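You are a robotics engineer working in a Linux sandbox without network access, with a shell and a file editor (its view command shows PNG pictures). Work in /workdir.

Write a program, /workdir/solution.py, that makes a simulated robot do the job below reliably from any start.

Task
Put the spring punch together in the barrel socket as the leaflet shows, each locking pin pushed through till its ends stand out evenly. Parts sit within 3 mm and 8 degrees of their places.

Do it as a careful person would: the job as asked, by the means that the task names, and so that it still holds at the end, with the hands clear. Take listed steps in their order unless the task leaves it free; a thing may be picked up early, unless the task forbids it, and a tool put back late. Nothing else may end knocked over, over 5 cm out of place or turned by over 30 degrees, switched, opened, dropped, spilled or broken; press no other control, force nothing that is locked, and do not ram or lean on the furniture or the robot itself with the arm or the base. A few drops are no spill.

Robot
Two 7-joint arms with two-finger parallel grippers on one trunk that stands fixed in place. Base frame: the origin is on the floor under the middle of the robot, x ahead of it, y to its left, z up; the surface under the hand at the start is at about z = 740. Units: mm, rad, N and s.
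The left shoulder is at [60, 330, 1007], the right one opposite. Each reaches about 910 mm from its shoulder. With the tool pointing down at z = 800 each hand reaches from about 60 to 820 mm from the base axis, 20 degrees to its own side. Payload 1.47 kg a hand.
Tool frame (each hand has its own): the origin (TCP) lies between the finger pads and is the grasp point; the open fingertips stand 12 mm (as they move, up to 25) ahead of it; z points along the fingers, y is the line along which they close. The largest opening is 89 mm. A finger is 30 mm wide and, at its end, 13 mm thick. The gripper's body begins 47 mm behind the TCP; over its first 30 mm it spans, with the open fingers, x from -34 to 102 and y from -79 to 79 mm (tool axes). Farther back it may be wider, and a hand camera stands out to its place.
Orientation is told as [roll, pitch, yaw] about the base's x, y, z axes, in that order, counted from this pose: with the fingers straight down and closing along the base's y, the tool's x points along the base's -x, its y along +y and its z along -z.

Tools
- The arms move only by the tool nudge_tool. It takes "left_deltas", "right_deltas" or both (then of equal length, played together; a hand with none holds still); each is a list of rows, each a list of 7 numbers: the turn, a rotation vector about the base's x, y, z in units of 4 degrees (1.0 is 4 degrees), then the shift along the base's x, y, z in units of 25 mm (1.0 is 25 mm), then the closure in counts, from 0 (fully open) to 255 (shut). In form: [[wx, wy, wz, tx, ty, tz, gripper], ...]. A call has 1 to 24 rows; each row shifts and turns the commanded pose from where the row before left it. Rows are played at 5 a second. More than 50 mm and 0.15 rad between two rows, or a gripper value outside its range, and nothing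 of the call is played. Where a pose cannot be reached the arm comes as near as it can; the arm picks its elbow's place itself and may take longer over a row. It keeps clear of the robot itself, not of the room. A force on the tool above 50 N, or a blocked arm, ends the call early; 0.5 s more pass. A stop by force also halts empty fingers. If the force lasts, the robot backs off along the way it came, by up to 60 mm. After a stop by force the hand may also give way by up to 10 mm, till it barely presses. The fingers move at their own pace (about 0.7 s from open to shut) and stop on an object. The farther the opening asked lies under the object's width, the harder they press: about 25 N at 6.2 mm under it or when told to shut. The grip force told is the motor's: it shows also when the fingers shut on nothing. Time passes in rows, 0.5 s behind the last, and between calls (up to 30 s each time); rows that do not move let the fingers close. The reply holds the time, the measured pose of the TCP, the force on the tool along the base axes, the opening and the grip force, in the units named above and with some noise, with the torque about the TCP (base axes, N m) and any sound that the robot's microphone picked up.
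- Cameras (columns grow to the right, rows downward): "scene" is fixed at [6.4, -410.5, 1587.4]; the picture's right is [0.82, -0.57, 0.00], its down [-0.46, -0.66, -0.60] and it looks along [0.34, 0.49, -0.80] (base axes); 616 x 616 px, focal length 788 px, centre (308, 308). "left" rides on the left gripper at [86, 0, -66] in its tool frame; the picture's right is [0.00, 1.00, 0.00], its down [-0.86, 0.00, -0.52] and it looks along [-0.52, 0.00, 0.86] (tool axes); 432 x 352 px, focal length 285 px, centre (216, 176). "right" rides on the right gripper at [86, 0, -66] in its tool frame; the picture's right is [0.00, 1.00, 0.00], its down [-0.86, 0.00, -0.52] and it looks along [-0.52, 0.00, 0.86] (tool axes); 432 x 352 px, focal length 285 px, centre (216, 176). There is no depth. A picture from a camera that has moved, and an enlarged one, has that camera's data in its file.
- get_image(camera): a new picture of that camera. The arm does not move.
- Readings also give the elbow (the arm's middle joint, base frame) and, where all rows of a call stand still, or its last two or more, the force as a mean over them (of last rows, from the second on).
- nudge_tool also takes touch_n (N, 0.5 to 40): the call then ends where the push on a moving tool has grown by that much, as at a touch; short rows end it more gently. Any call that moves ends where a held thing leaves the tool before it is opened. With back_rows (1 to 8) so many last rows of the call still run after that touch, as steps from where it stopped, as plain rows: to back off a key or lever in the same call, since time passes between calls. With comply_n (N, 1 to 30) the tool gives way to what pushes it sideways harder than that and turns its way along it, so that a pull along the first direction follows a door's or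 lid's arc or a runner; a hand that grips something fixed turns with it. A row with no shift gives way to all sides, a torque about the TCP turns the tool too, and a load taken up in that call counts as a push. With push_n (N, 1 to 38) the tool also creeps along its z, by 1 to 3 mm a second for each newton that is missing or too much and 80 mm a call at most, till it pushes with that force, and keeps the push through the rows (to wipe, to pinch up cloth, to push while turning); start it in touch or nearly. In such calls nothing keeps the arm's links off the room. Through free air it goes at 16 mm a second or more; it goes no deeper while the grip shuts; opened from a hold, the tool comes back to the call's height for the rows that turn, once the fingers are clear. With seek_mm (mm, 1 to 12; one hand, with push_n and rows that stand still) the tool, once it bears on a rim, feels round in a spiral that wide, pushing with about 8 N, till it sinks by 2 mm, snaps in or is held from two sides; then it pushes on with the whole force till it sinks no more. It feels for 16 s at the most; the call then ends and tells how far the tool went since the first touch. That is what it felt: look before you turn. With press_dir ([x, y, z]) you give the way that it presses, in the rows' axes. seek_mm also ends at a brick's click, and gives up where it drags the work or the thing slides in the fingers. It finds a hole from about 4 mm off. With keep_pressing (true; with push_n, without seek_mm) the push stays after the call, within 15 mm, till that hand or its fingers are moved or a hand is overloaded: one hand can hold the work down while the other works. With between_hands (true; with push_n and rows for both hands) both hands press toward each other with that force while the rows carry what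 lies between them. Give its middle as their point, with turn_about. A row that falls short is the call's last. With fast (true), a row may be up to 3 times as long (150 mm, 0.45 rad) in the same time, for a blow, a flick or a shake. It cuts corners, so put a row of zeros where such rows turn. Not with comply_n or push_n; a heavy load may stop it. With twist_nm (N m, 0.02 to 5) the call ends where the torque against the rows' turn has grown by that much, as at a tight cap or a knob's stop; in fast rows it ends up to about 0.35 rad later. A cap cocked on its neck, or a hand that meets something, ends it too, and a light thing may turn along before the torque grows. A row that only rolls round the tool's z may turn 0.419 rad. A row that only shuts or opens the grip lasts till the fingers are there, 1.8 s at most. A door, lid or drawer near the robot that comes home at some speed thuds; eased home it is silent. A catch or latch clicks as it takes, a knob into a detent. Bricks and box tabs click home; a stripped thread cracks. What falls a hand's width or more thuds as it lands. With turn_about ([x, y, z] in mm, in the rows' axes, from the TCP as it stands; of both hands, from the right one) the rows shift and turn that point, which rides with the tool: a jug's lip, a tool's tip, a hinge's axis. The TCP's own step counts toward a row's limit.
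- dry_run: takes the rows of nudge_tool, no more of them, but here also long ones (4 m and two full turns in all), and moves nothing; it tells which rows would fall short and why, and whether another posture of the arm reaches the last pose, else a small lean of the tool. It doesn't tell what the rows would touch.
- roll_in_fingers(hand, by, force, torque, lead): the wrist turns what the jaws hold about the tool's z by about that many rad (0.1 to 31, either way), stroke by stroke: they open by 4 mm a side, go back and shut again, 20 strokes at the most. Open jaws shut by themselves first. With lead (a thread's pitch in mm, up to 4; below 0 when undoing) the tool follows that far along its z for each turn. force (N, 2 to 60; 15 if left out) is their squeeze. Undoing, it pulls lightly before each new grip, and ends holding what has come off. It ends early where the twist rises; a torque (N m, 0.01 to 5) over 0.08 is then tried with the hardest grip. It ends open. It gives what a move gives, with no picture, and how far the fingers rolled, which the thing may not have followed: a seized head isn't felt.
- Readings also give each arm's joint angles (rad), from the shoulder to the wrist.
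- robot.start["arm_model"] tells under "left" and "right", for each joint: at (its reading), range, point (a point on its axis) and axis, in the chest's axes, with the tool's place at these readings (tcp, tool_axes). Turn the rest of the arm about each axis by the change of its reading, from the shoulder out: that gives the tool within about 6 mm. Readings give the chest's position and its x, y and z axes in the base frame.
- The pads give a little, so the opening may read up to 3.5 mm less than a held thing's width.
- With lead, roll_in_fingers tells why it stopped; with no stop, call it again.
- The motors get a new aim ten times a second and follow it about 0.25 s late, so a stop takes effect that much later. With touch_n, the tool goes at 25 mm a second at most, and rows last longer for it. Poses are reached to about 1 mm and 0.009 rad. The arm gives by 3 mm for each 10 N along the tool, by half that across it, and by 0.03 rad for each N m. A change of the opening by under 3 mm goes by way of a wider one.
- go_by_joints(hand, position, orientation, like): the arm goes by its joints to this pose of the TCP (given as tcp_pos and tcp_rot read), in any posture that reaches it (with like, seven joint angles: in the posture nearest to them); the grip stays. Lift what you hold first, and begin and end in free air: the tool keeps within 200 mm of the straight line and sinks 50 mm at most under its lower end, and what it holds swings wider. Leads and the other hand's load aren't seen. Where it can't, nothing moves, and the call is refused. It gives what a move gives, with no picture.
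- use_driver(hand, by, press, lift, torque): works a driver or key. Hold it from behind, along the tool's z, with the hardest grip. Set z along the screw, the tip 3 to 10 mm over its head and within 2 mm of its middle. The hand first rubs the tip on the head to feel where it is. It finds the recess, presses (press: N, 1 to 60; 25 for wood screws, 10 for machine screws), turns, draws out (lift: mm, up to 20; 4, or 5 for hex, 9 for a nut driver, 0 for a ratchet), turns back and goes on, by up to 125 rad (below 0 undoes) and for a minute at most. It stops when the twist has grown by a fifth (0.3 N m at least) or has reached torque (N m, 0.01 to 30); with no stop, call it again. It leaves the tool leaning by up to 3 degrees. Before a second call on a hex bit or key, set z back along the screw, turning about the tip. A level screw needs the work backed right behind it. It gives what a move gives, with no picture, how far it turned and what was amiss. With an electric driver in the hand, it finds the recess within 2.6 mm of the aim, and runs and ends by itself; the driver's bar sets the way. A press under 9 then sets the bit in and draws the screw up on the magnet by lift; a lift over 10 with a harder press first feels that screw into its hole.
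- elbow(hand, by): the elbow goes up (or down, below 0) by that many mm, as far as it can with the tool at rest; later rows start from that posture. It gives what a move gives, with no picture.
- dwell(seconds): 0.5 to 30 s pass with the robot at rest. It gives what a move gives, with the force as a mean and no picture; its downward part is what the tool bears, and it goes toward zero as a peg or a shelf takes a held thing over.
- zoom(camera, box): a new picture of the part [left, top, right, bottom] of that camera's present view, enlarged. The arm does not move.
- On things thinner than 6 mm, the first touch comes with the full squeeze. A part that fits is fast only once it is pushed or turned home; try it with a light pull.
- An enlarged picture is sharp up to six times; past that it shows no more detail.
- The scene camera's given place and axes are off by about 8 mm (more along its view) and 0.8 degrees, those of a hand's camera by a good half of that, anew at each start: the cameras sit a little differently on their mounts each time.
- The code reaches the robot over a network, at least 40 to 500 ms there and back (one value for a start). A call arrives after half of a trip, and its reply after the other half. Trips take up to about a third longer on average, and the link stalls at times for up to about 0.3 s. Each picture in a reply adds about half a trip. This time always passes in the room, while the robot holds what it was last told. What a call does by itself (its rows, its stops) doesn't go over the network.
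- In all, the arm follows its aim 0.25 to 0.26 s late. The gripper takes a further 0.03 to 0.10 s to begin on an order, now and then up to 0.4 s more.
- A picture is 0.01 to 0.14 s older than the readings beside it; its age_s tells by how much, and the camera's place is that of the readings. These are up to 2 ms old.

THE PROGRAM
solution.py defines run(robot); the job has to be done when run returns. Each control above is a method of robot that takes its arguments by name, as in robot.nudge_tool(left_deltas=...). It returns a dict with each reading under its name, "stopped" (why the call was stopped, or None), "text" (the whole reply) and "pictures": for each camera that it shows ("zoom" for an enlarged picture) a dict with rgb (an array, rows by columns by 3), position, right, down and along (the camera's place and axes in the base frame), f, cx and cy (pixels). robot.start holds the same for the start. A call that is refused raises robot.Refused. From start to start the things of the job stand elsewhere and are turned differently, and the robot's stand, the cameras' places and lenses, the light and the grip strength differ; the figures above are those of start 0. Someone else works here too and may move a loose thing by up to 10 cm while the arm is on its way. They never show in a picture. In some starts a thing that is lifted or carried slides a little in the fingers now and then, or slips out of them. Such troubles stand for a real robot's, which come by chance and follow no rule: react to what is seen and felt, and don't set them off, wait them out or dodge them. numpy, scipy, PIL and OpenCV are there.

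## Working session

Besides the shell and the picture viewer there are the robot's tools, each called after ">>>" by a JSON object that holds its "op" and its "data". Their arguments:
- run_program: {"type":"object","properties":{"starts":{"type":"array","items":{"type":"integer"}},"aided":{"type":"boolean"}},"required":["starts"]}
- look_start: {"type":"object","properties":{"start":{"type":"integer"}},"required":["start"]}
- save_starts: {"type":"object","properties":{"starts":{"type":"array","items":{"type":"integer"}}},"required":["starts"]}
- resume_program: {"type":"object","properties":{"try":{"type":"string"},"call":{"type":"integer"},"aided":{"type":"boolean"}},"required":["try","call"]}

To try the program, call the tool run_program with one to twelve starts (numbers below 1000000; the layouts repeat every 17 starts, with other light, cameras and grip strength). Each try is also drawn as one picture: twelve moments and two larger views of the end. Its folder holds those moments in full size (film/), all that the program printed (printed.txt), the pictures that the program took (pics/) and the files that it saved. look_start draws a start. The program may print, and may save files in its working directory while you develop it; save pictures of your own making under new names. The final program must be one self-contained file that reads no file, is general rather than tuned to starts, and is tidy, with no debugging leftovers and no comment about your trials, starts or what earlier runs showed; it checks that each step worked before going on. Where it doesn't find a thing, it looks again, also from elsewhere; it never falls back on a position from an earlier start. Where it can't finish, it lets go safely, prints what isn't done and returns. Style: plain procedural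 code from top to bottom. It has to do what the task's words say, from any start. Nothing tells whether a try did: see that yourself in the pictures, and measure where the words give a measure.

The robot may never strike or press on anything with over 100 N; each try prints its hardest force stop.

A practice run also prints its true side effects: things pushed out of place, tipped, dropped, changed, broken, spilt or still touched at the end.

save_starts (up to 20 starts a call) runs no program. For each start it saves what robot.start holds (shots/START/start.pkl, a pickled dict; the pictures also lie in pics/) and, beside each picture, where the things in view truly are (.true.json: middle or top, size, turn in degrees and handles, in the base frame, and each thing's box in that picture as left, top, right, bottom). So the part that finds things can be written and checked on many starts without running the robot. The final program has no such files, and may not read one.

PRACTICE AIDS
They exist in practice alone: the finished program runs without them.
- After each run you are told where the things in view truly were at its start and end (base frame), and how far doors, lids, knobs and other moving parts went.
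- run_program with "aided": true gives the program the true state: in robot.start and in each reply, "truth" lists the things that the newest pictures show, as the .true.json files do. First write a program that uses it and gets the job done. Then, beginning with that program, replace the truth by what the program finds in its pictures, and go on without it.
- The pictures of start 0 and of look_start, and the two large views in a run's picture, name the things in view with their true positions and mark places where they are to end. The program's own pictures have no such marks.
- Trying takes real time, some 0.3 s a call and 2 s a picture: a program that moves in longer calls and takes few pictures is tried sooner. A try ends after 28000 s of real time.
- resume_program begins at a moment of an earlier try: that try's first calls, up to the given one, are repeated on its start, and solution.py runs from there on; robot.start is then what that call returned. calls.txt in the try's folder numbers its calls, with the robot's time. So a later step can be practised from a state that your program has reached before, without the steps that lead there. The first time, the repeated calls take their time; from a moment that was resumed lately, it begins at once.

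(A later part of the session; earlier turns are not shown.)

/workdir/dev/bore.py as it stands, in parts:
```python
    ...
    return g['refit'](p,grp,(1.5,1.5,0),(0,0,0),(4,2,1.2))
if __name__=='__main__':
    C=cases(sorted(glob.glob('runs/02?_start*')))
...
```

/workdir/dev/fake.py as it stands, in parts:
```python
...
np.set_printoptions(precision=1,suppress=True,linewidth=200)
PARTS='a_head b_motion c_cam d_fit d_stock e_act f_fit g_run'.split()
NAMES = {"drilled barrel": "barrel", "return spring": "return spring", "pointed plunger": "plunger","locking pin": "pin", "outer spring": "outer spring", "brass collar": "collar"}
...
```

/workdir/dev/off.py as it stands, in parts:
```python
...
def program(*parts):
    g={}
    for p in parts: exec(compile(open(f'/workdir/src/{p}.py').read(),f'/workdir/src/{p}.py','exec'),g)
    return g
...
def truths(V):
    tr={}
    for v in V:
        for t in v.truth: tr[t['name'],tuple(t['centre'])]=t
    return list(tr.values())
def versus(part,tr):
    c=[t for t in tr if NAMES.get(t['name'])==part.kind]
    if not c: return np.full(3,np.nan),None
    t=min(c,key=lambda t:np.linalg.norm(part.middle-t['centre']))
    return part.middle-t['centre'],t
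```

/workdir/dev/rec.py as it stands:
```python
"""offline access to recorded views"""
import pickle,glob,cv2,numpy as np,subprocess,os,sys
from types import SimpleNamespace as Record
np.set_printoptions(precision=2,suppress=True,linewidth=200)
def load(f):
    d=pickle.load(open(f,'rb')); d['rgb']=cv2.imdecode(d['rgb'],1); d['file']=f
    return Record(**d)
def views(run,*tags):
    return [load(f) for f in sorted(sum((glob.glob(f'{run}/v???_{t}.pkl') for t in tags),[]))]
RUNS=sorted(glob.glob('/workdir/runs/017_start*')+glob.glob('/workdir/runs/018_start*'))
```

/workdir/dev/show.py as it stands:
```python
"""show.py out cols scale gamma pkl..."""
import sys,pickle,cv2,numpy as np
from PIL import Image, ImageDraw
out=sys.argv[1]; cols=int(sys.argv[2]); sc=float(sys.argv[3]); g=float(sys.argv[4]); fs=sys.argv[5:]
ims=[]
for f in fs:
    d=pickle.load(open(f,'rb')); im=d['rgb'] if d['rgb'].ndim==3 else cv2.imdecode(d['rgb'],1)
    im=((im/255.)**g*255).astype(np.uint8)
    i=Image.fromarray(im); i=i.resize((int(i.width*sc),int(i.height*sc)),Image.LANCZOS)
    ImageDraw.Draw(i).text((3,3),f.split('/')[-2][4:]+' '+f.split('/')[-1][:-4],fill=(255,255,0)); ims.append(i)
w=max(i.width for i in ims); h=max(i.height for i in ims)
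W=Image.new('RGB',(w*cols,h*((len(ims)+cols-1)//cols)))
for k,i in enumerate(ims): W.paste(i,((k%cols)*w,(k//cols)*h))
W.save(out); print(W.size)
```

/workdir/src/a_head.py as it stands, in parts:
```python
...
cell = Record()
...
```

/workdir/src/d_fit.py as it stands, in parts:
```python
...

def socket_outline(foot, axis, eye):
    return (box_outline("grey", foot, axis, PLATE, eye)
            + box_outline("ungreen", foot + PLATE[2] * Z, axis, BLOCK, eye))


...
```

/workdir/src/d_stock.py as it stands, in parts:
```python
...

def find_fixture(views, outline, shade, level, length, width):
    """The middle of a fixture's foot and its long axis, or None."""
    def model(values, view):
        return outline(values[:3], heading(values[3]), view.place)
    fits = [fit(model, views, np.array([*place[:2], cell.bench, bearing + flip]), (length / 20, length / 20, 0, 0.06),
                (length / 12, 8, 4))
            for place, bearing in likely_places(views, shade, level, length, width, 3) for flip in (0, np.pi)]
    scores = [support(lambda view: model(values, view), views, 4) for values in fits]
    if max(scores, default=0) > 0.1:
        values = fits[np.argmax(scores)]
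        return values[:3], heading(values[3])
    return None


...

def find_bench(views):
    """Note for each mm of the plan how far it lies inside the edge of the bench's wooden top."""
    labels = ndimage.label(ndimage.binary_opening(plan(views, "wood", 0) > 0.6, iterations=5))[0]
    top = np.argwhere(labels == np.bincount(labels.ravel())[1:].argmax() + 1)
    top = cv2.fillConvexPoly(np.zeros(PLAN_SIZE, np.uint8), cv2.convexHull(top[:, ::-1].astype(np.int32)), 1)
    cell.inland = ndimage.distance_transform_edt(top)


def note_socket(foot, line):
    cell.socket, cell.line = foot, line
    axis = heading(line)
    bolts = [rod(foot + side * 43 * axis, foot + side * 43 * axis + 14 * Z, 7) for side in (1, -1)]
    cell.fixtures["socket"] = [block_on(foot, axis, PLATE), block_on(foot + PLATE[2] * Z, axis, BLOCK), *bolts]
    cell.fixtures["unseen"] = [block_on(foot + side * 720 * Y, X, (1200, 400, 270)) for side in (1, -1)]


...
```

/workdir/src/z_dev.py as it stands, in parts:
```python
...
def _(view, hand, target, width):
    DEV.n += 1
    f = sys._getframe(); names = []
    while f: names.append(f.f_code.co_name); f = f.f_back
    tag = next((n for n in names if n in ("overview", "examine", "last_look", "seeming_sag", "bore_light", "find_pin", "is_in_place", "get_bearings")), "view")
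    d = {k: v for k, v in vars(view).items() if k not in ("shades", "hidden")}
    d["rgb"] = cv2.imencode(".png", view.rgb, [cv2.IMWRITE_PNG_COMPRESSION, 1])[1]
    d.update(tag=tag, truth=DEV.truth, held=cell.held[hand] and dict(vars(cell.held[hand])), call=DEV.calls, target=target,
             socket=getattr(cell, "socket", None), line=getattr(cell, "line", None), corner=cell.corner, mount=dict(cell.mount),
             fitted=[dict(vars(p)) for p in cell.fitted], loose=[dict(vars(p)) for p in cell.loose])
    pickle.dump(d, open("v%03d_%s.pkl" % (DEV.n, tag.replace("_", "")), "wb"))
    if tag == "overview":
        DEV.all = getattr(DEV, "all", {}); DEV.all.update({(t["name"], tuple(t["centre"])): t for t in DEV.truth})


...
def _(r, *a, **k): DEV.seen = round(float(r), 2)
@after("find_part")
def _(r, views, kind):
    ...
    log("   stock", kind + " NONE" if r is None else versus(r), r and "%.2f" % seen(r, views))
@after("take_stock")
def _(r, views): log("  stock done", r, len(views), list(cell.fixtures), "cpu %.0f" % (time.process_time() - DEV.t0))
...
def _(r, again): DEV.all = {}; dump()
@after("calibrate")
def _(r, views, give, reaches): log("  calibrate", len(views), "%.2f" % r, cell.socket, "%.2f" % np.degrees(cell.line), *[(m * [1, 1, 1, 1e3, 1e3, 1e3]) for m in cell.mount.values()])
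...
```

View /workdir/runs/021_start144/film.png

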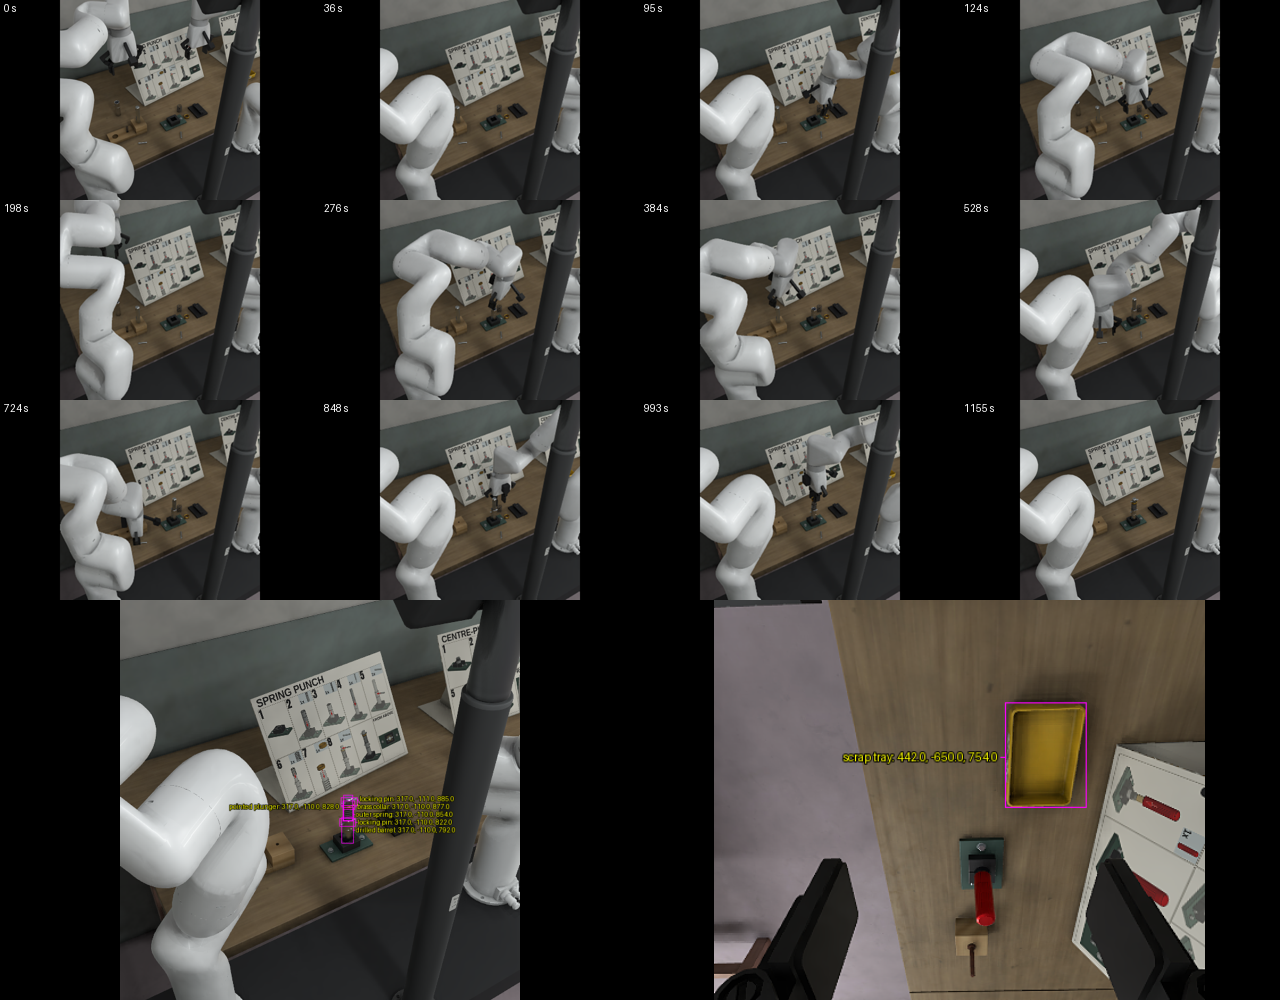

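```bash
cd /workdir && cat > dev/stock.py <<'E'
"""replay get_bearings offline: ./py dev/stock.py runs..."""
from off import *
import time,resource
def rss(): return resource.getrusage(resource.RUSAGE_SELF).ru_maxrss//1024
def replay(run):
    g=program(*'a_head b_motion c_cam d_fit d_stock e_act f_fit g_run'.split()); cell=g['cell']
    t0=time.process_time(); cell.bench=740.; cell.fixtures={}; cell.fitted=[]; cell.missed=[]; cell.mount={h:np.zeros(6) for h in g['HANDS']}
    near=views(run,'getbearings'); first=near[0].file
    far=[v for v in views(run,'overview') if v.file<first][-12:]
    tr=truths(far); cell.corner=far[-1].corner
    for v in far: g['develop'](v)
    o=run[5:]+' rss %d'%rss()
    g['find_bench'](far); f=g['find_fixture'](far,g['socket_outline'],'green',8,116,60); g['note_socket'](f[0],g['azimuth'](f[1])%np.pi)
    for h in g['HANDS']: g['calibrate']([v for v in far if v.hand==h],0,(12,8,5))
    o+=' %d'%rss()
    g['take_stock'](far); o+=' %d'%rss()
    cell.mount={h:np.zeros(6) for h in g['HANDS']}
    for v in near: g['develop'](v)
    for h in g['HANDS'][::-1]: o+=' %.2f'%g['calibrate']([v for v in near if v.hand==h],4,(12,8,5,3))
    o+=' %.2f'%g['calibrate'](near,2,(2.5,1.5)); o+=' %s %.2f'%(cell.socket[:2].round(1),np.degrees(cell.line))+' rss %d'%rss()
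    S=[]; inner=g['find_part']
    def fp(V,k):
        p=inner(V,k); S.append(p and g['seen'](p,V)); return p
    g['find_part']=fp; g['take_stock'](far)
    o+=' | '+' '.join('%s %.0f/%.2f'%(p.kind[:3],np.linalg.norm(versus(p,tr)[0]),sc) for p,sc in zip(cell.loose,[x for x in S if x is not None]))
    print(o,len(cell.fixtures),'%.0fs rss %d'%(time.process_time()-t0,rss()),flush=True)
if __name__=='__main__':
    for run in sys.argv[1:]: replay(run)
E
./py dev/stock.py runs/021_start137; cat runs/021_start140/log.txt | cut -c1-200 | head -40
```

```text
021_start137 rss 209 319 464 0.74 0.69 0.74 [ 317.1 -110.2] 89.98 rss 464 | bar 1/0.57 plu 0/0.62 col 1/0.67 out 0/0.39 pin 1/0.62 pin 0/0.57 ret 0/0.52 5 43s rss 608
[0 t0 v0] == clear_hands  cpu 0
[5 t10 v0] == outer  cpu 0
[45 t63 v12]   calibrate 6 0.44 [315.5 -12.8 740. ] 90.09 [ 7.3 -2.7 -7.2  4.5 10.4  3.9] [0. 0. 0. 0. 0. 0.]
[45 t63 v12]   calibrate 6 0.60 [315.5 -12.8 740. ] 90.09 [ 7.3 -2.7 -7.2  4.5 10.4  3.9] [-2.4 -1.   3.6 -0.3  3.9 -7.9]
[45 t63 v12]    stock barrel at [245.6 -56.3 782.5] err [-1.4 -2.3  0.5] tilt 0/0 0.78
[45 t63 v12]    stock plunger at [288.6  87.6 816. ] err [-1.4 -2.4  0. ] tilt 0/0 0.67
[45 t63 v12]    stock collar at [ 229.1 -136.3  744. ] err [ 0.1 -1.3  0. ] tilt 0/0 0.57
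[45 t63 v12]    stock outer spring at [461.7 259.8 759. ] err [ 0.7 -2.2  0. ] tilt 0/0 0.28
[45 t63 v12]    stock pin at [ 222.6 -165.2  743. ] err [-1.4 -3.2  0. ] tilt 90/124 yaw err 0.5 0.68
[45 t63 v12]    stock pin at [ 278.4 -282.1  743. ] err [-1.6 -2.1  0. ] tilt 90/0 yaw err 1.4 0.62
[45 t63 v12]    stock return spring at [279.5 144.3 768. ] err [-0.5 -2.7  0. ] tilt 0/0 0.35
[45 t63 v12]   stock done True 12 ['robot', 'socket', 'unseen', 'leaflet', 'rest', 'stand'] cpu 21
[66 t119 v19]   calibrate 7 0.77 [316.8 -10.  740. ] 90.01 [0. 0. 0. 0. 0. 0.] [ 0.8  2.6  1.1  1.8  4.7 -4. ]
[90 t166 v26]   calibrate 7 0.72 [317.3 -10.2 740. ] 89.75 [10.6 -2.2 -7.8  6.  -6.9  7. ] [ 0.8  2.6  1.1  1.8  4.7 -4. ]
[90 t166 v26]   calibrate 14 0.77 [317.  -10.1 740. ] 89.90 [11.1 -2.5 -7.6  5.4 -9.7  5.1] [ 1.3  2.4  1.3  0.4  2.4 -4. ]
[90 t166 v26]    stock barrel at [247.  -53.4 782.5] err [0.  0.6 0.5] tilt 0/0 0.74
[90 t166 v26]    stock plunger at [290.3  90.5 816. ] err [0.3 0.5 0. ] tilt 0/0 0.68
[90 t166 v26]    stock collar at [ 231.5 -133.5  744. ] err [2.5 1.5 0. ] tilt 0/0 0.55
[90 t166 v26]    stock outer spring at [464.7 263.7 759. ] err [3.7 1.7 0. ] tilt 0/0 0.25
[90 t166 v26]    stock pin at [ 223.9 -162.4  743. ] err [-0.1 -0.4  0. ] tilt 90/124 yaw err 0.2 0.71
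[90 t166 v26]    stock pin at [ 280.1 -280.2  743. ] err [ 0.1 -0.2  0. ] tilt 90/0 yaw err 0.2 0.66
[90 t166 v26]    stock return spring at [281.8 147.8 768. ] err [1.8 0.8 0. ] tilt 0/0 0.39
[90 t166 v26]   stock done True 12 ['robot', 'socket', 'unseen', 'leaflet', 'rest', 'stand'] cpu 88
[90 t166 v26] == make_room  cpu 88
[90 t166 v26] == do_step barrel  cpu 88
[100 t218 v29]    examine barrel at [246.3 -54.4 782.5] err [-0.7 -0.4  0.5] tilt 0/0 bore err 1.3 0.92
[110 t237 v30]    last look right barrel at [246.8 -54.1 782.5] err [-0.2 -0.1  0.5] tilt 0/0 bore err 1.3 0.92
[119 t250 v31]    sag -1.0 barrel at [246.4 -54.2 782.5] err [ 0.4 -0.2 -0.5] tilt 0/0 bore err 1.3
[122 t254 v32]    sag -1.0 barrel at [246.5 -54.  801.7] err [-0.5  0.  -0.3] tilt 0/0 bore err 1.4
[122 t254 v32]    picked right barrel [ 0.4  0.  31.6] [  0.    0.  -57.3] yaw -75 w 24.9
[127 t266 v33]    sag -1.0 barrel at [317.4 -11.3 838. ] err [ 0.4 -0.3 -0. ] tilt 0/0 bore err 1.5
[136 t281 v33]     touch short by [ 0.  -0.8 -2.4] [0.5, -0.2, -1.6] [317.   -9.1 792.9]
[136 t281 v33]    lower_in True [317.  -10.1 812.5] [317.   -9.1 792.9]
[148 t303 v36]   in place True barrel at [317.1  -9.7 792.5] err [0.1 0.3 0.5] tilt 0/0 bore err -0.4 0.82 [0.03] off axis [0.  0.2 0. ]
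[151 t309 v37]    bore light -0.44
[151 t309 v37] == do_step return spring  cpu 90
[160 t325 v40]    examine return spring at [280.7 146.7 768. ] err [ 0.7 -0.3  0. ] tilt 0/0 0.48
[170 t343 v41]    last look left return spring at [280.  146.9 768. ] err [-0.  -0.1  0. ] tilt 0/0 0.58
[174 t348 v42]    last look left return spring at [279.9 146.2 768. ] err [-0.1 -0.8  0. ] tilt 0/0 0.62
[178 t354 v43]    last look left return spring at [280.3 147.  768. ] err [ 0.3 -0.   0. ] tilt 0/0 0.55
```

```bash
cd /workdir && sed -n '/do_step pin  cpu 84/,/do_step outer/p' runs/021_start144/log.txt | cut -c1-200; sed -n 310,330p runs/021_start144/calls.txt | cut -c1-260; ./py dev/show.py /tmp/a.png 3 1.0 0.8 runs/021_start144/v05[789]_*.pkl runs/021_start144/v060_*.pkl
```

```text
[288 t495 v53] == do_step pin  cpu 84
[297 t513 v56]    examine pin at [ 232.9 -101.3  743. ] err [-0.1 -0.3  0. ] tilt 90/0 yaw err -0.3 0.59
[306 t530 v59]    examine pin at [278.6  74.8 743. ] err [-0.4  0.8  0. ] tilt 90/0 yaw err 0.4 0.68
[316 t548 v60]    last look left pin at [278.3  74.8 743. ] err [-0.7  0.8  0. ] tilt 90/0 yaw err -0.3 0.53
[323 t559 v60]     touch short by [ 0.5  0.4 -5. ] [-0.3, 0.1, -0.2] None
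[323 t559 v60] SETBACK the fingers came down on something at the pin | pick_up < take < fit_pin < do_step
[327 t568 v60] == do_step pin again cpu 85
[335 t584 v62]   in place False pin at [ 317.4 -110.2  822. ] err [84.4 -9.2 79. ] tilt 90/0 yaw err -60.2 0.68 [0.0] off axis [0. 0. 0.]
[378 t652 v74]    stock collar at [ 321.3 -189.8  744. ] err [ 1.3 -0.8  0. ] tilt 0/0 0.65
[378 t652 v74]    stock outer spring at [ 375.3 -181.9  759. ] err [ 1.3 -0.9  0. ] tilt 0/0 0.34
[378 t652 v74]    stock pin at [279.6  73.3 743. ] err [ 0.6 -0.7  0. ] tilt 90/0 yaw err -0.8 0.60
[378 t652 v74]    stock pin at [ 233.8 -102.2  743. ] err [ 0.8 -1.2  0. ] tilt 90/0 yaw err 0.0 0.61
[378 t652 v74]   stock done True 12 ['robot', 'socket', 'unseen', 'leaflet', 'rest', 'stand'] cpu 99
[389 t686 v77]    examine pin at [278.7  74.6 743. ] err [-0.3  0.6  0. ] tilt 90/0 yaw err 0.4 0.65
[398 t705 v80]    examine pin at [ 232.6 -101.1  743. ] err [-0.4 -0.1  0. ] tilt 90/0 yaw err -0.2 0.57
[410 t728 v81]    last look left pin at [277.9  74.9 743. ] err [-1.1  0.9  0. ] tilt 90/0 yaw err -0.2 0.54
[414 t735 v81]     touch short by [ 0.6  1.1 -1.7] [0.2, 0.6, -0.4] None
[416 t739 v81]    picked left pin [26.8  0.  22.6] [57.3  0.   0.1] yaw 68 w 6.1
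[454 t804 v83]   in place True pin at [ 317.4 -110.4  822. ] err [ 0.4 -0.4  0. ] tilt 90/56 yaw err 0.8 0.57 [0.5] off axis [-0.  -0.1  0. ]
[454 t804 v83] == do_step outer spring  cpu 101
310 540.3 s go_by_joints
311 542.7 s nudge_tool
312 544.2 s dwell
313 545.5 s nudge_tool
314 547.0 s dwell
315 548.4 s dwell
316 548.9 s zoom
317 550.7 s nudge_tool
318 552.1 s dwell
319 553.3 s nudge_tool
320 554.8 s dwell
321 556.0 s nudge_tool
322 557.4 s dwell
323 559.4 s nudge_tool
324 561.4 s dwell
325 562.8 s nudge_tool
326 565.3 s nudge_tool
327 568.2 s go_by_joints
328 571.8 s go_by_joints
329 573.5 s nudge_tool
330 575.0 s dwell
(1296, 704)
```

View /tmp/a.png

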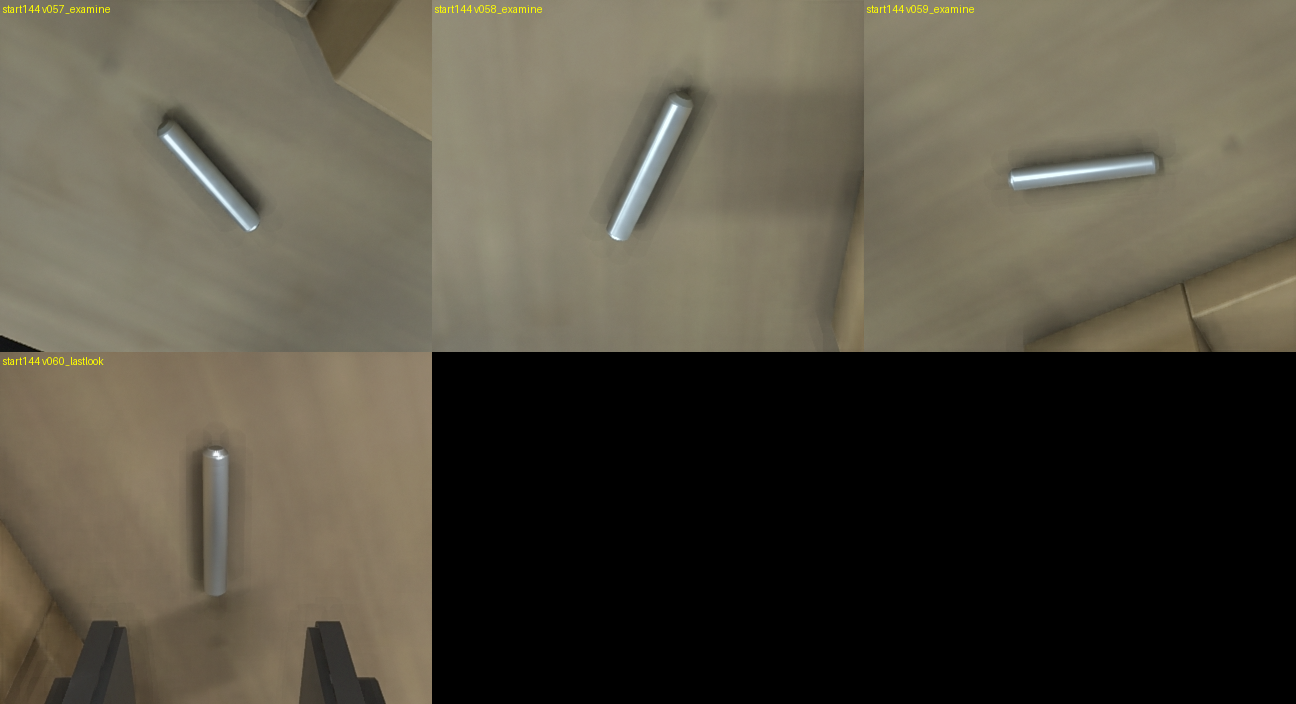

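```bash
cd /workdir && for k in 140 141 144 145 148 149; do echo == $k; grep -E "touch|lower_in|picked|NOTE|STOP|set down|twist|in place.*pin|bore light" runs/021_start$k/log.txt | sed -e 's/ tilt.*off axis/ off/' | cut -c1-130; done
```

```text
== 140
[122 t254 v32]    picked right barrel [ 0.4  0.  31.6] [  0.    0.  -57.3] yaw -75 w 24.9
[136 t281 v33]     touch short by [ 0.  -0.8 -2.4] [0.5, -0.2, -1.6] [317.   -9.1 792.9]
[136 t281 v33]    lower_in True [317.  -10.1 812.5] [317.   -9.1 792.9]
[151 t309 v37]    bore light -0.44
[189 t373 v43]    picked left return spring [-4.3  0.  34.1] [ 29.9   0.  -48.9] yaw 75 w 9.5
[201 t394 v43]    lower_in True [317.1  -9.7 859. ] [316.8  -9.7 832.6]
[207 t405 v44]    bore light -1.29
[240 t464 v50]    picked right plunger [-0.5  0.  58.4] [ -0.2   0.  -57.3] yaw -75 w 18.5
[258 t493 v51]     touch short by [ -0.7   0.7 -11.6] [-0.1, 0.4, -1.3] [317.9 -10.1 842.6]
[258 t493 v51]    lower_in True [317.1  -9.7 861. ] [317.9 -10.1 842.6]
[304 t580 v61]     touch short by [ 0.8  0.6 -1. ] [0.8, 0.3, 0.1] None
[306 t583 v61]    picked left pin [28.4  0.  22.4] [57.3  0.   0.1] yaw -28 w 5.8
[348 t660 v63]   in place True pin at [317.1 -10.5 822. ] err [ 0.1 -0.5  0. ] off [-0.  -0.7  0. ]
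[374 t707 v67]    picked left outer spring [ 0.6  0.  14. ] [  0.4   0.  -57.3] yaw 150 w 23.6
[390 t738 v67]     touch short by [-0.7  1.2 -2.1] [0.0, 0.7, -0.2] [317.9 -11.4 854.1]
[390 t738 v67]    lower_in True [317.1 -10.2 917. ] [317.9 -11.4 854.1]
[425 t803 v74]    picked left collar [-0.6  0.  21.2] [  0.3   0.  -57.3] yaw 150 w 25.6
[447 t838 v74]    lower_in True [317.1 -10.2 902. ] [316.5 -10.2 876.6]
[478 t892 v78]     touch short by [ 0.2 -0.3 -0.9] [0.3, -0.2, -0.1] None
[480 t896 v78]    picked left pin [27.9  0.  22. ] [57.3  0.   0.3] yaw -154 w 6.0
[520 t968 v80]   in place True pin at [317.1  -9.4 886. ] err [-0.9 -0.4  1. ] off [0.  0.7 0. ]
[528 t987 v82]   in place True pin at [317.1 -10.2 822. ] err [ 0.1 -0.2  0. ] off [-0.  -0.4  0. ]
== 141
[183 t348 v48]     touch short by [-0.1  0.7 -0.7] [-0.4, -0.6, 0.1] None
[185 t351 v48]    picked left pin [28.4  0.  20.9] [57.3  0.  -0. ] yaw 146 w 6.2
[191 t364 v48]     touch short by [-0.4  0.5 -5.8] [-0.3, 0.5, 1.2] [ 457.3 -110.5  742.9]
[193 t367 v48]    set down pin [ 457.3 -110.5  743. ]
[229 t427 v54]    picked right barrel [ 0.2  0.  32. ] [  0.1   0.  -57.3] yaw -105 w 24.7
[251 t459 v55]     touch short by [-0.5  0.3 -2.2] [0.0, 0.6, -1.9] [ 317.3 -110.1  792.7]
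[251 t459 v55]    lower_in True [ 316.9 -109.9  812.5] [ 317.3 -110.1  792.7]
[266 t483 v59]    bore light -0.64
[300 t541 v63]    picked left return spring [-6.3  0.  33.3] [ 30.2   0.  -48.7] yaw 90 w 9.5
[325 t580 v63]    lower_in True [ 316.6 -110.1  859. ] [ 317.2 -110.7  831.9]
[331 t587 v64]    bore light -1.67
[364 t641 v70]    picked right plunger [-1.8  0.  61.8] [  0.4   0.  -57.3] yaw -105 w 18.5
[385 t675 v71]     touch short by [ 0.  -0.  -1.8] [0.1, -0.1, 0.4] [ 316.7 -109.9  827.8]
[385 t675 v71]    lower_in True [ 316.6 -110.1  861. ] [ 316.7 -109.9  827.8]
[434 t758 v81]    picked right pin [26.7  0.  21.2] [57.3  0.   0.1] yaw -43 w 6.0
[466 t816 v83]   in place True pin at [ 316.7 -112.3  822. ] err [-0.3 -0.3  0. ] off [ 0.  -2.2  0. ]
[485 t855 v85]   in place True pin at [ 316.7 -111.1  822. ] err [-0.3 -0.1  0. ] off [ 0. -1.  0.]
[516 t910 v89]    picked left outer spring [-0.8  0.  14.3] [  0.1   0.  -57.3] yaw 90 w 23.7
[546 t955 v89]    lower_in True [ 316.1 -109.1  917. ] [ 315.4 -110.2  854.2]
[584 t1026 v96]    picked right collar [ 0.9  0.  20.4] [ -0.    0.  -57.3] yaw -90 w 25.2
[600 t1052 v96]     touch short by [-0.8 -0.5 -1.5] [0.2, -0.7, -0.3] [ 317.  -108.6  876.5]
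[600 t1052 v96]    lower_in True [ 316.1 -109.1  902. ] [ 317.  -108.6  876.5]
[629 t1104 v100]    picked right pin [-25.    0.   15.7] [51.4  0.  25.2] yaw 33 w 5.9
[639 t1124 v100]     touch short by [ 1.2 -0.4 -5.3] [-0.2, 0.0, 0.8] [ 455.8 -109.5  742.3]
[641 t1127 v100]    set down pin [ 455.8 -109.5  743. ]
[670 t1174 v104]    picked right pin [27.8  0.  21.1] [57.3  0.   0.1] yaw -44 w 6.3
[712 t1243 v106]   in place True pin at [ 316.2 -109.6  886. ] err [-0.8  0.4  1. ] off [ 0.  -0.4  0. ]
[720 t1261 v108]   in place True pin at [ 316.7 -111.   822. ] err [-0.3  0.   0. ] off [ 0.  -0.9  0. ]
== 144
[132 t239 v33]    picked left barrel [-0.2  0.  31.4] [  0.2   0.  -57.3] yaw 105 w 24.7
[147 t266 v34]     touch short by [-0.5  0.3 -1.7] [-1.5, 0.7, 0.7] [ 318.  -110.1  792.2]
[147 t266 v34]    lower_in True [ 317.5 -110.   812.5] [ 318.  -110.1  792.2]
[162 t290 v38]    bore light -0.43
[187 t336 v42]    picked left return spring [-5.3  0.  34.3] [ 29.6   0.  -49. ] yaw 75 w 9.4
[210 t372 v42]     touch short by [-0.6 -0.7  1.6] [0.4, 0.9, 1.2] [ 317.8 -109.5  829.8]
[210 t372 v42]    lower_in True [ 317.3 -110.3  859. ] [ 317.8 -109.5  829.8]
[216 t380 v43]    bore light -1.43
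[249 t434 v49]    picked right plunger [-1.   0.  58.9] [  0.3   0.  -57.3] yaw -90 w 18.7
[276 t475 v50]     touch short by [ 0.6  0.3 -2.5] [0.0, 0.0, 0.9] [ 316.9 -110.4  828.5]
[276 t475 v50]    lower_in True [ 317.3 -110.3  861. ] [ 316.9 -110.4  828.5]
[323 t559 v60]     touch short by [ 0.5  0.4 -5. ] [-0.3, 0.1, -0.2] None
[335 t584 v62]   in place False pin at [ 317.4 -110.2  822. ] err [84.4 -9.2 79. ] off [0. 0. 0.]
[414 t735 v81]     touch short by [ 0.6  1.1 -1.7] [0.2, 0.6, -0.4] None
[416 t739 v81]    picked left pin [26.8  0.  22.6] [57.3  0.   0.1] yaw 68 w 6.1
[454 t804 v83]   in place True pin at [ 317.4 -110.4  822. ] err [ 0.4 -0.4  0. ] off [-0.  -0.1  0. ]
[489 t868 v87]    picked right outer spring [ 1.6  0.  14.1] [  0.2   0.  -57.3] yaw -180 w 24.1
[514 t906 v87]     touch short by [ 0.7  1.1 -1.5] [-0.3, 0.6, -0.3] [ 315.8 -111.2  853.5]
[514 t906 v87]    lower_in True [ 316.5 -110.1  917. ] [ 315.8 -111.2  853.5]
[549 t968 v94]    picked right collar [-1.1  0.  21.6] [  0.    0.  -57.3] yaw 90 w 25.3
[567 t998 v94]    lower_in True [ 316.5 -110.1  902. ] [ 316.2 -109.9  877.4]
[599 t1056 v98]     touch short by [-0.8  1.1 -1.8] [0.5, 0.3, -0.5] None
[601 t1059 v98]    picked left pin [26.2  0.  23. ] [57.3  0.   0.4] yaw 150 w 6.0
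[640 t1126 v100]   in place True pin at [ 316.6 -111.2  886. ] err [-0.4 -0.2  1. ] off [-0.  -1.1  0. ]
[648 t1145 v102]   in place True pin at [ 317.4 -111.   822. ] err [ 0.4 -1.   0. ] off [-0.  -0.7  0. ]
== 145
[133 t225 v35]    picked left barrel [ 0.3  0.  30.5] [  0.2   0.  -57.3] yaw -180 w 24.8
[152 t257 v36]     touch short by [-0.7 -0.9 -2.5] [0.8, 0.9, -1.1] [ 317.5 -109.2  793. ]
[152 t257 v36]    lower_in True [ 316.9 -110.   812.5] [ 317.5 -109.2  793. ]
[167 t280 v40]    bore light -0.60
[197 t336 v44]    picked left return spring [-4.9  0.  33.1] [ 30.1   0.  -48.8] yaw 75 w 9.2
[220 t370 v44]    lower_in True [ 316.2 -110.3  859. ] [ 315.6 -110.8  833.1]
[226 t381 v45]    bore light -1.44
[259 t433 v51]    picked right plunger [-0.4  0.  59.4] [  0.4   0.  -57.3] yaw -90 w 18.5
[286 t472 v52]     touch short by [-0.3 -0.5 -1.9] [0.3, 0.0, 0.8] [ 316.5 -110.1  827.9]
[286 t472 v52]    lower_in True [ 316.2 -110.3  861. ] [ 316.5 -110.1  827.9]
[330 t549 v62]     touch short by [ 1.5 -0.6 -1.4] [-0.4, -0.6, -0.1] None
[332 t552 v62]    picked left pin [29.2  0.  22.4] [57.3  0.   0.1] yaw 140 w 6.0
[373 t620 v64]   in place True pin at [ 316.3 -111.4  822. ] err [-0.7 -0.4  0. ] off [-0.  -1.1  0. ]
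[401 t664 v68]    picked left outer spring [ 1.   0.  12.4] [ -0.1   0.  -57.3] yaw 150 w 23.8
[426 t702 v68]     touch short by [-1.1 -1.2 -5.3] [0.3, -0.2, 0.4] [ 317.1 -109.   857.3]
[426 t702 v68]    lower_in True [ 316.  -110.2  917. ] [ 317.1 -109.   857.3]
[461 t764 v75]    picked left collar [ 0.2  0.  20.3] [ -0.3   0.  -57.3] yaw 150 w 25.7
[479 t791 v75]     touch short by [-0.3  1.  -2.6] [0.1, -0.2, 0.6] [ 316.1 -111.2  877.6]
[479 t791 v75]    lower_in True [ 316.  -110.2  902. ] [ 316.1 -111.2  877.6]
[511 t846 v79]     touch short by [ 0.2  1.3 -1.4] [0.6, 0.3, -0.1] None
[513 t849 v79]    picked right pin [28.7  0.  22.3] [57.3  0.   0.1] yaw -39 w 6.1
[556 t916 v81]   in place True pin at [ 316.  -111.1  886. ] err [-1.  -0.1  1. ] off [-0.  -0.9  0. ]
[564 t934 v83]   in place True pin at [ 316.3 -111.2  822. ] err [-0.7 -0.2  0. ] off [-0.  -0.9  0. ]
== 148
[118 t230 v31]     touch short by [ 1.  -0.2 -0.9] [-0.3, -0.7, 0.7] None
[120 t233 v31]    picked right pin [28.4  0.  21.7] [57.3  0.  -0.2] yaw -116 w 6.2
[126 t247 v31]     touch short by [-0.1  0.3 -5.4] [-0.5, -0.7, 0.5] [307.1 199.6 742.4]
[128 t250 v31]    set down pin [307.1 199.6 743. ]
[159 t294 v37]    picked right barrel [ 0.4  0.  32.4] [ -0.1   0.  -57.3] yaw -14 w 24.8
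[170 t311 v38]     touch short by [-1.2  1.1 -2.2] [-1.2, 0.2, 0.4] [318.1 -11.2 809.7]
[170 t311 v38]    lower_in False [317.  -10.2 812.5] [318.1 -11.2 809.7]
[181 t326 v38]     touch short by [ 0.5  0.7 -2.1] [-2.8, 0.3, -1.7] [318.  -10.9 792.6]
[181 t326 v38]    lower_in True [318.4 -10.2 812.5] [318.  -10.9 792.6]
[196 t348 v42]    bore light -0.82
[222 t392 v46]    picked left return spring [-6.1  0.  34.8] [ 30.4   0.  -48.5] yaw 75 w 9.4
[234 t412 v46]    lower_in True [316.8 -10.  859. ] [316.5  -9.5 831.3]
[240 t422 v47]    bore light -1.44
[273 t474 v53]    picked right plunger [-1.3  0.  60.2] [  0.2   0.  -57.3] yaw -120 w 18.7
[299 t511 v54]     touch short by [-1.1 -1.  -2. ] [-0.1, 0.1, -0.5] [318.2  -9.2 828. ]
[299 t511 v54]    lower_in True [316.8 -10.  861. ] [318.2  -9.2 828. ]
[346 t590 v64]     touch short by [-0.8  0.  -1.1] [0.6, 0.1, 0.9] None
[348 t593 v64]    picked left pin [28.5  0.  22.1] [57.3  0.   0.2] yaw 44 w 6.0
[385 t657 v66]   in place True pin at [316.9 -10.2 822. ] err [-0.1 -0.2  0. ] off [-0.  -0.2  0. ]
[414 t710 v70]    picked right outer spring [ 0.5  0.  16.2] [ -0.1   0.  -57.3] yaw -90 w 24.0
[437 t747 v70]     touch short by [-0.2 -0.9 -2. ] [0.0, 0.4, 0.8] [317.7  -8.8 854. ]
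[437 t747 v70]    lower_in True [317.5  -9.8 917. ] [317.7  -8.8 854. ]
[474 t807 v77]    picked right collar [ 1.3  0.  21.2] [  0.    0.  -57.3] yaw -30 w 25.0
[496 t840 v77]     touch short by [-0.6 -0.  -2.5] [0.3, 0.0, -0.6] [318.1  -9.8 877.5]
[496 t840 v77]    lower_in True [317.5  -9.8 902. ] [318.1  -9.8 877.5]
[521 t882 v81]     touch short by [-0.  -0.4 -1.4] [0.1, -0.4, -0.3] None
[523 t884 v81]    picked right pin [28.   0.  22.3] [57.3  0.   0. ] yaw 178 w 6.1
[563 t947 v83]   in place True pin at [317.4  -9.9 886. ] err [-0.6  0.1  1. ] off [-0.  -0.1  0. ]
[571 t965 v85]   in place True pin at [316.8 -10.4 822. ] err [-0.2 -0.4  0. ] off [-0.  -0.4  0. ]
== 149
[132 t246 v34]    picked left barrel [ 0.5  0.  31.8] [ -0.    0.  -57.3] yaw 90 w 25.2
[145 t266 v35]     touch short by [-0.7  0.9 -2.5] [-1.8, 0.8, -1.1] [367.6 -10.8 810. ]
[145 t266 v35]    lower_in False [366.9  -9.9 812.5] [367.6 -10.8 810. ]
[156 t280 v35]     touch short by [ 0.7  0.5 -6.5] [-4.0, -0.3, -2.1] [367.5 -10.6 797. ]
[156 t280 v35]    lower_in True [368.3  -9.9 812.5] [367.5 -10.6 797. ]
[171 t302 v39]    bore light -0.21
[196 t345 v43]    picked left return spring [-4.6  0.  34. ] [ 29.9   0.  -48.9] yaw 75 w 9.6
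[210 t367 v43]    lower_in True [366.5 -10.5 859. ] [368.1 -11.  831.8]
[216 t374 v44]    bore light -1.24
[246 t418 v50]    picked left plunger [ 0.2  0.  57.9] [  0.2   0.  -57.3] yaw 75 w 18.3
[269 t451 v51]     touch short by [ 0.   1.3 -2.1] [0.2, 0.6, 0.6] [366.7 -11.6 828.1]
[269 t451 v51]    lower_in True [366.5 -10.5 861. ] [366.7 -11.6 828.1]
[314 t525 v61]     touch short by [ 0.7 -0.  -1.2] [-0.2, -0.5, 0.4] None
[316 t528 v61]    picked left pin [28.8  0.  22.2] [57.3  0.   0.1] yaw 155 w 5.9
[338 t560 v61]     touch short by [ 0.6 -7.1  1.5] [0.3, 0.1, -0.2] [365.9   1.8 820.4]
[357 t586 v61]     touch short by [-0.2 -3.9  0.2] [0.1, 1.1, 0.0] [368.3  19.1 821.8]
[378 t615 v61]     touch short by [ 0.2 -2.1 -0.4] [0.5, 0.4, 0.3] [364.8  -3.3 822.3]
[400 t652 v63]   in place True pin at [366.5  -9.9 822. ] err [-0.5  0.1  0. ] off [-0.   0.5  0. ]
[427 t702 v67]     touch short by [-0.1 -0.3  0.4] [-0.4, 0.3, -0.5] None
[429 t705 v67]    picked right outer spring [ 5.9  0.  15.2] [ 29.8   0.  -49. ] yaw -45 w 22.9
[452 t740 v67]    lower_in True [367.2 -10.5 917. ] [368.4  -9.7 852.9]
[486 t800 v74]     touch short by [-1.5  1.6  0.5] [-0.4, 0.8, 0.2] None
[488 t803 v74]    picked left collar [-2.   0.  21.1] [  0.1   0.  -57.3] yaw 120 w 26.2
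[504 t827 v74]     touch short by [-0.6 -1.5 -1.8] [-0.9, -0.4, 1.2] [367.7  -9.1 876.8]
[504 t827 v74]    lower_in True [367.2 -10.5 902. ] [367.7  -9.1 876.8]
[538 t880 v78]     touch short by [-1.  -0.6 -0.7] [0.5, 1.7, 1.1] None
[540 t883 v78]    picked left pin [26.8  0.  21.7] [57.3  0.  -0.1] yaw -163 w 5.9
[573 t939 v80]   in place True pin at [367.1 -11.4 886. ] err [ 0.1 -0.4  1. ] off [ 0.  -0.9  0. ]
[581 t957 v82]   in place True pin at [366.5 -10.4 822. ] err [-0.5 -0.4  0. ] off [0. 0. 0.]
```

```bash
cd /workdir && cp -r src /tmp/src_021 && (for r in 140 141 144; do ./py dev/stock.py runs/021_start$r; done > /tmp/f1.txt & for r in 145 148 149; do ./py dev/stock.py runs/021_start$r; done > /tmp/f2.txt; wait); cat /tmp/f1.txt /tmp/f2.txt; grep -n "shades" src/[a-g]_*.py | grep -v _old
```

```text
021_start140 rss 208 318 463 0.77 0.72 0.77 [317.  -10.1] 89.90 rss 463 | bar 1/0.74 plu 1/0.68 col 3/0.55 out 4/0.25 pin 0/0.71 pin 0/0.66 ret 2/0.39 5 38s rss 590
021_start141 rss 209 319 464 0.73 0.78 0.78 [ 316.9 -109.9] 90.11 rss 464 | bar 1/0.67 plu 1/0.71 col 1/0.56 out 0/0.45 pin 2/0.67 pin 1/0.61 ret 1/0.48 5 40s rss 609
021_start144 rss 209 319 464 0.73 0.75 0.76 [ 317.5 -110. ] 89.78 rss 464 | bar 1/0.60 plu 1/0.67 col 1/0.66 out 2/0.32 pin 1/0.64 pin 1/0.61 ret 2/0.43 5 39s rss 599
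021_start145 rss 210 319 464 0.70 0.76 0.76 [ 316.9 -110. ] 89.76 rss 464 | bar 1/0.64 plu 0/0.67 col 3/0.59 out 1/0.35 pin 1/0.70 pin 1/0.66 ret 1/0.57 5 38s rss 618
021_start148 rss 209 319 464 0.66 0.72 0.73 [317.  -10.2] 89.61 rss 464 | bar 1/0.64 plu 1/0.68 col 2/0.63 out 2/0.33 pin 1/0.70 pin 1/0.65 ret 1/0.43 5 39s rss 599
021_start149 rss 209 319 464 0.73 0.75 0.77 [366.9  -9.9] 90.09 rss 464 | bar 1/0.58 plu 1/0.63 col 1/0.71 out 1/0.35 pin 1/0.64 pin 1/0.63 ret 2/0.49 5 41s rss 609
src/d_fit.py:8:    """Give a picture its shades: how much each pixel looks like steel, brass and so on, against the wood."""
src/d_fit.py:18:    view.shades = {"grey": grey, "steel": grey * (1 - green) * ramp(light, -0.7, 0.05), "green": grey * green,
src/d_fit.py:156:    shades = np.vstack([sample(view.shades[edge[0]], piece) for edge, piece in zip(outline, np.split(places, cuts))])
src/d_fit.py:158:        shades = np.minimum(np.maximum.accumulate(shades, 1), np.maximum.accumulate(shades[:, ::-1], 1)[:, ::-1])
src/d_fit.py:160:    falls = -ndimage.gaussian_filter1d(shades, blur, axis=1, order=1, mode="nearest") * blur * 2.5
src/d_stock.py:13:        picture, shown = view.shades[shade], 1 - view.hidden
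src/f_fit.py:82:    return sample(view.shades["light"], project(view, rings)).mean()
```

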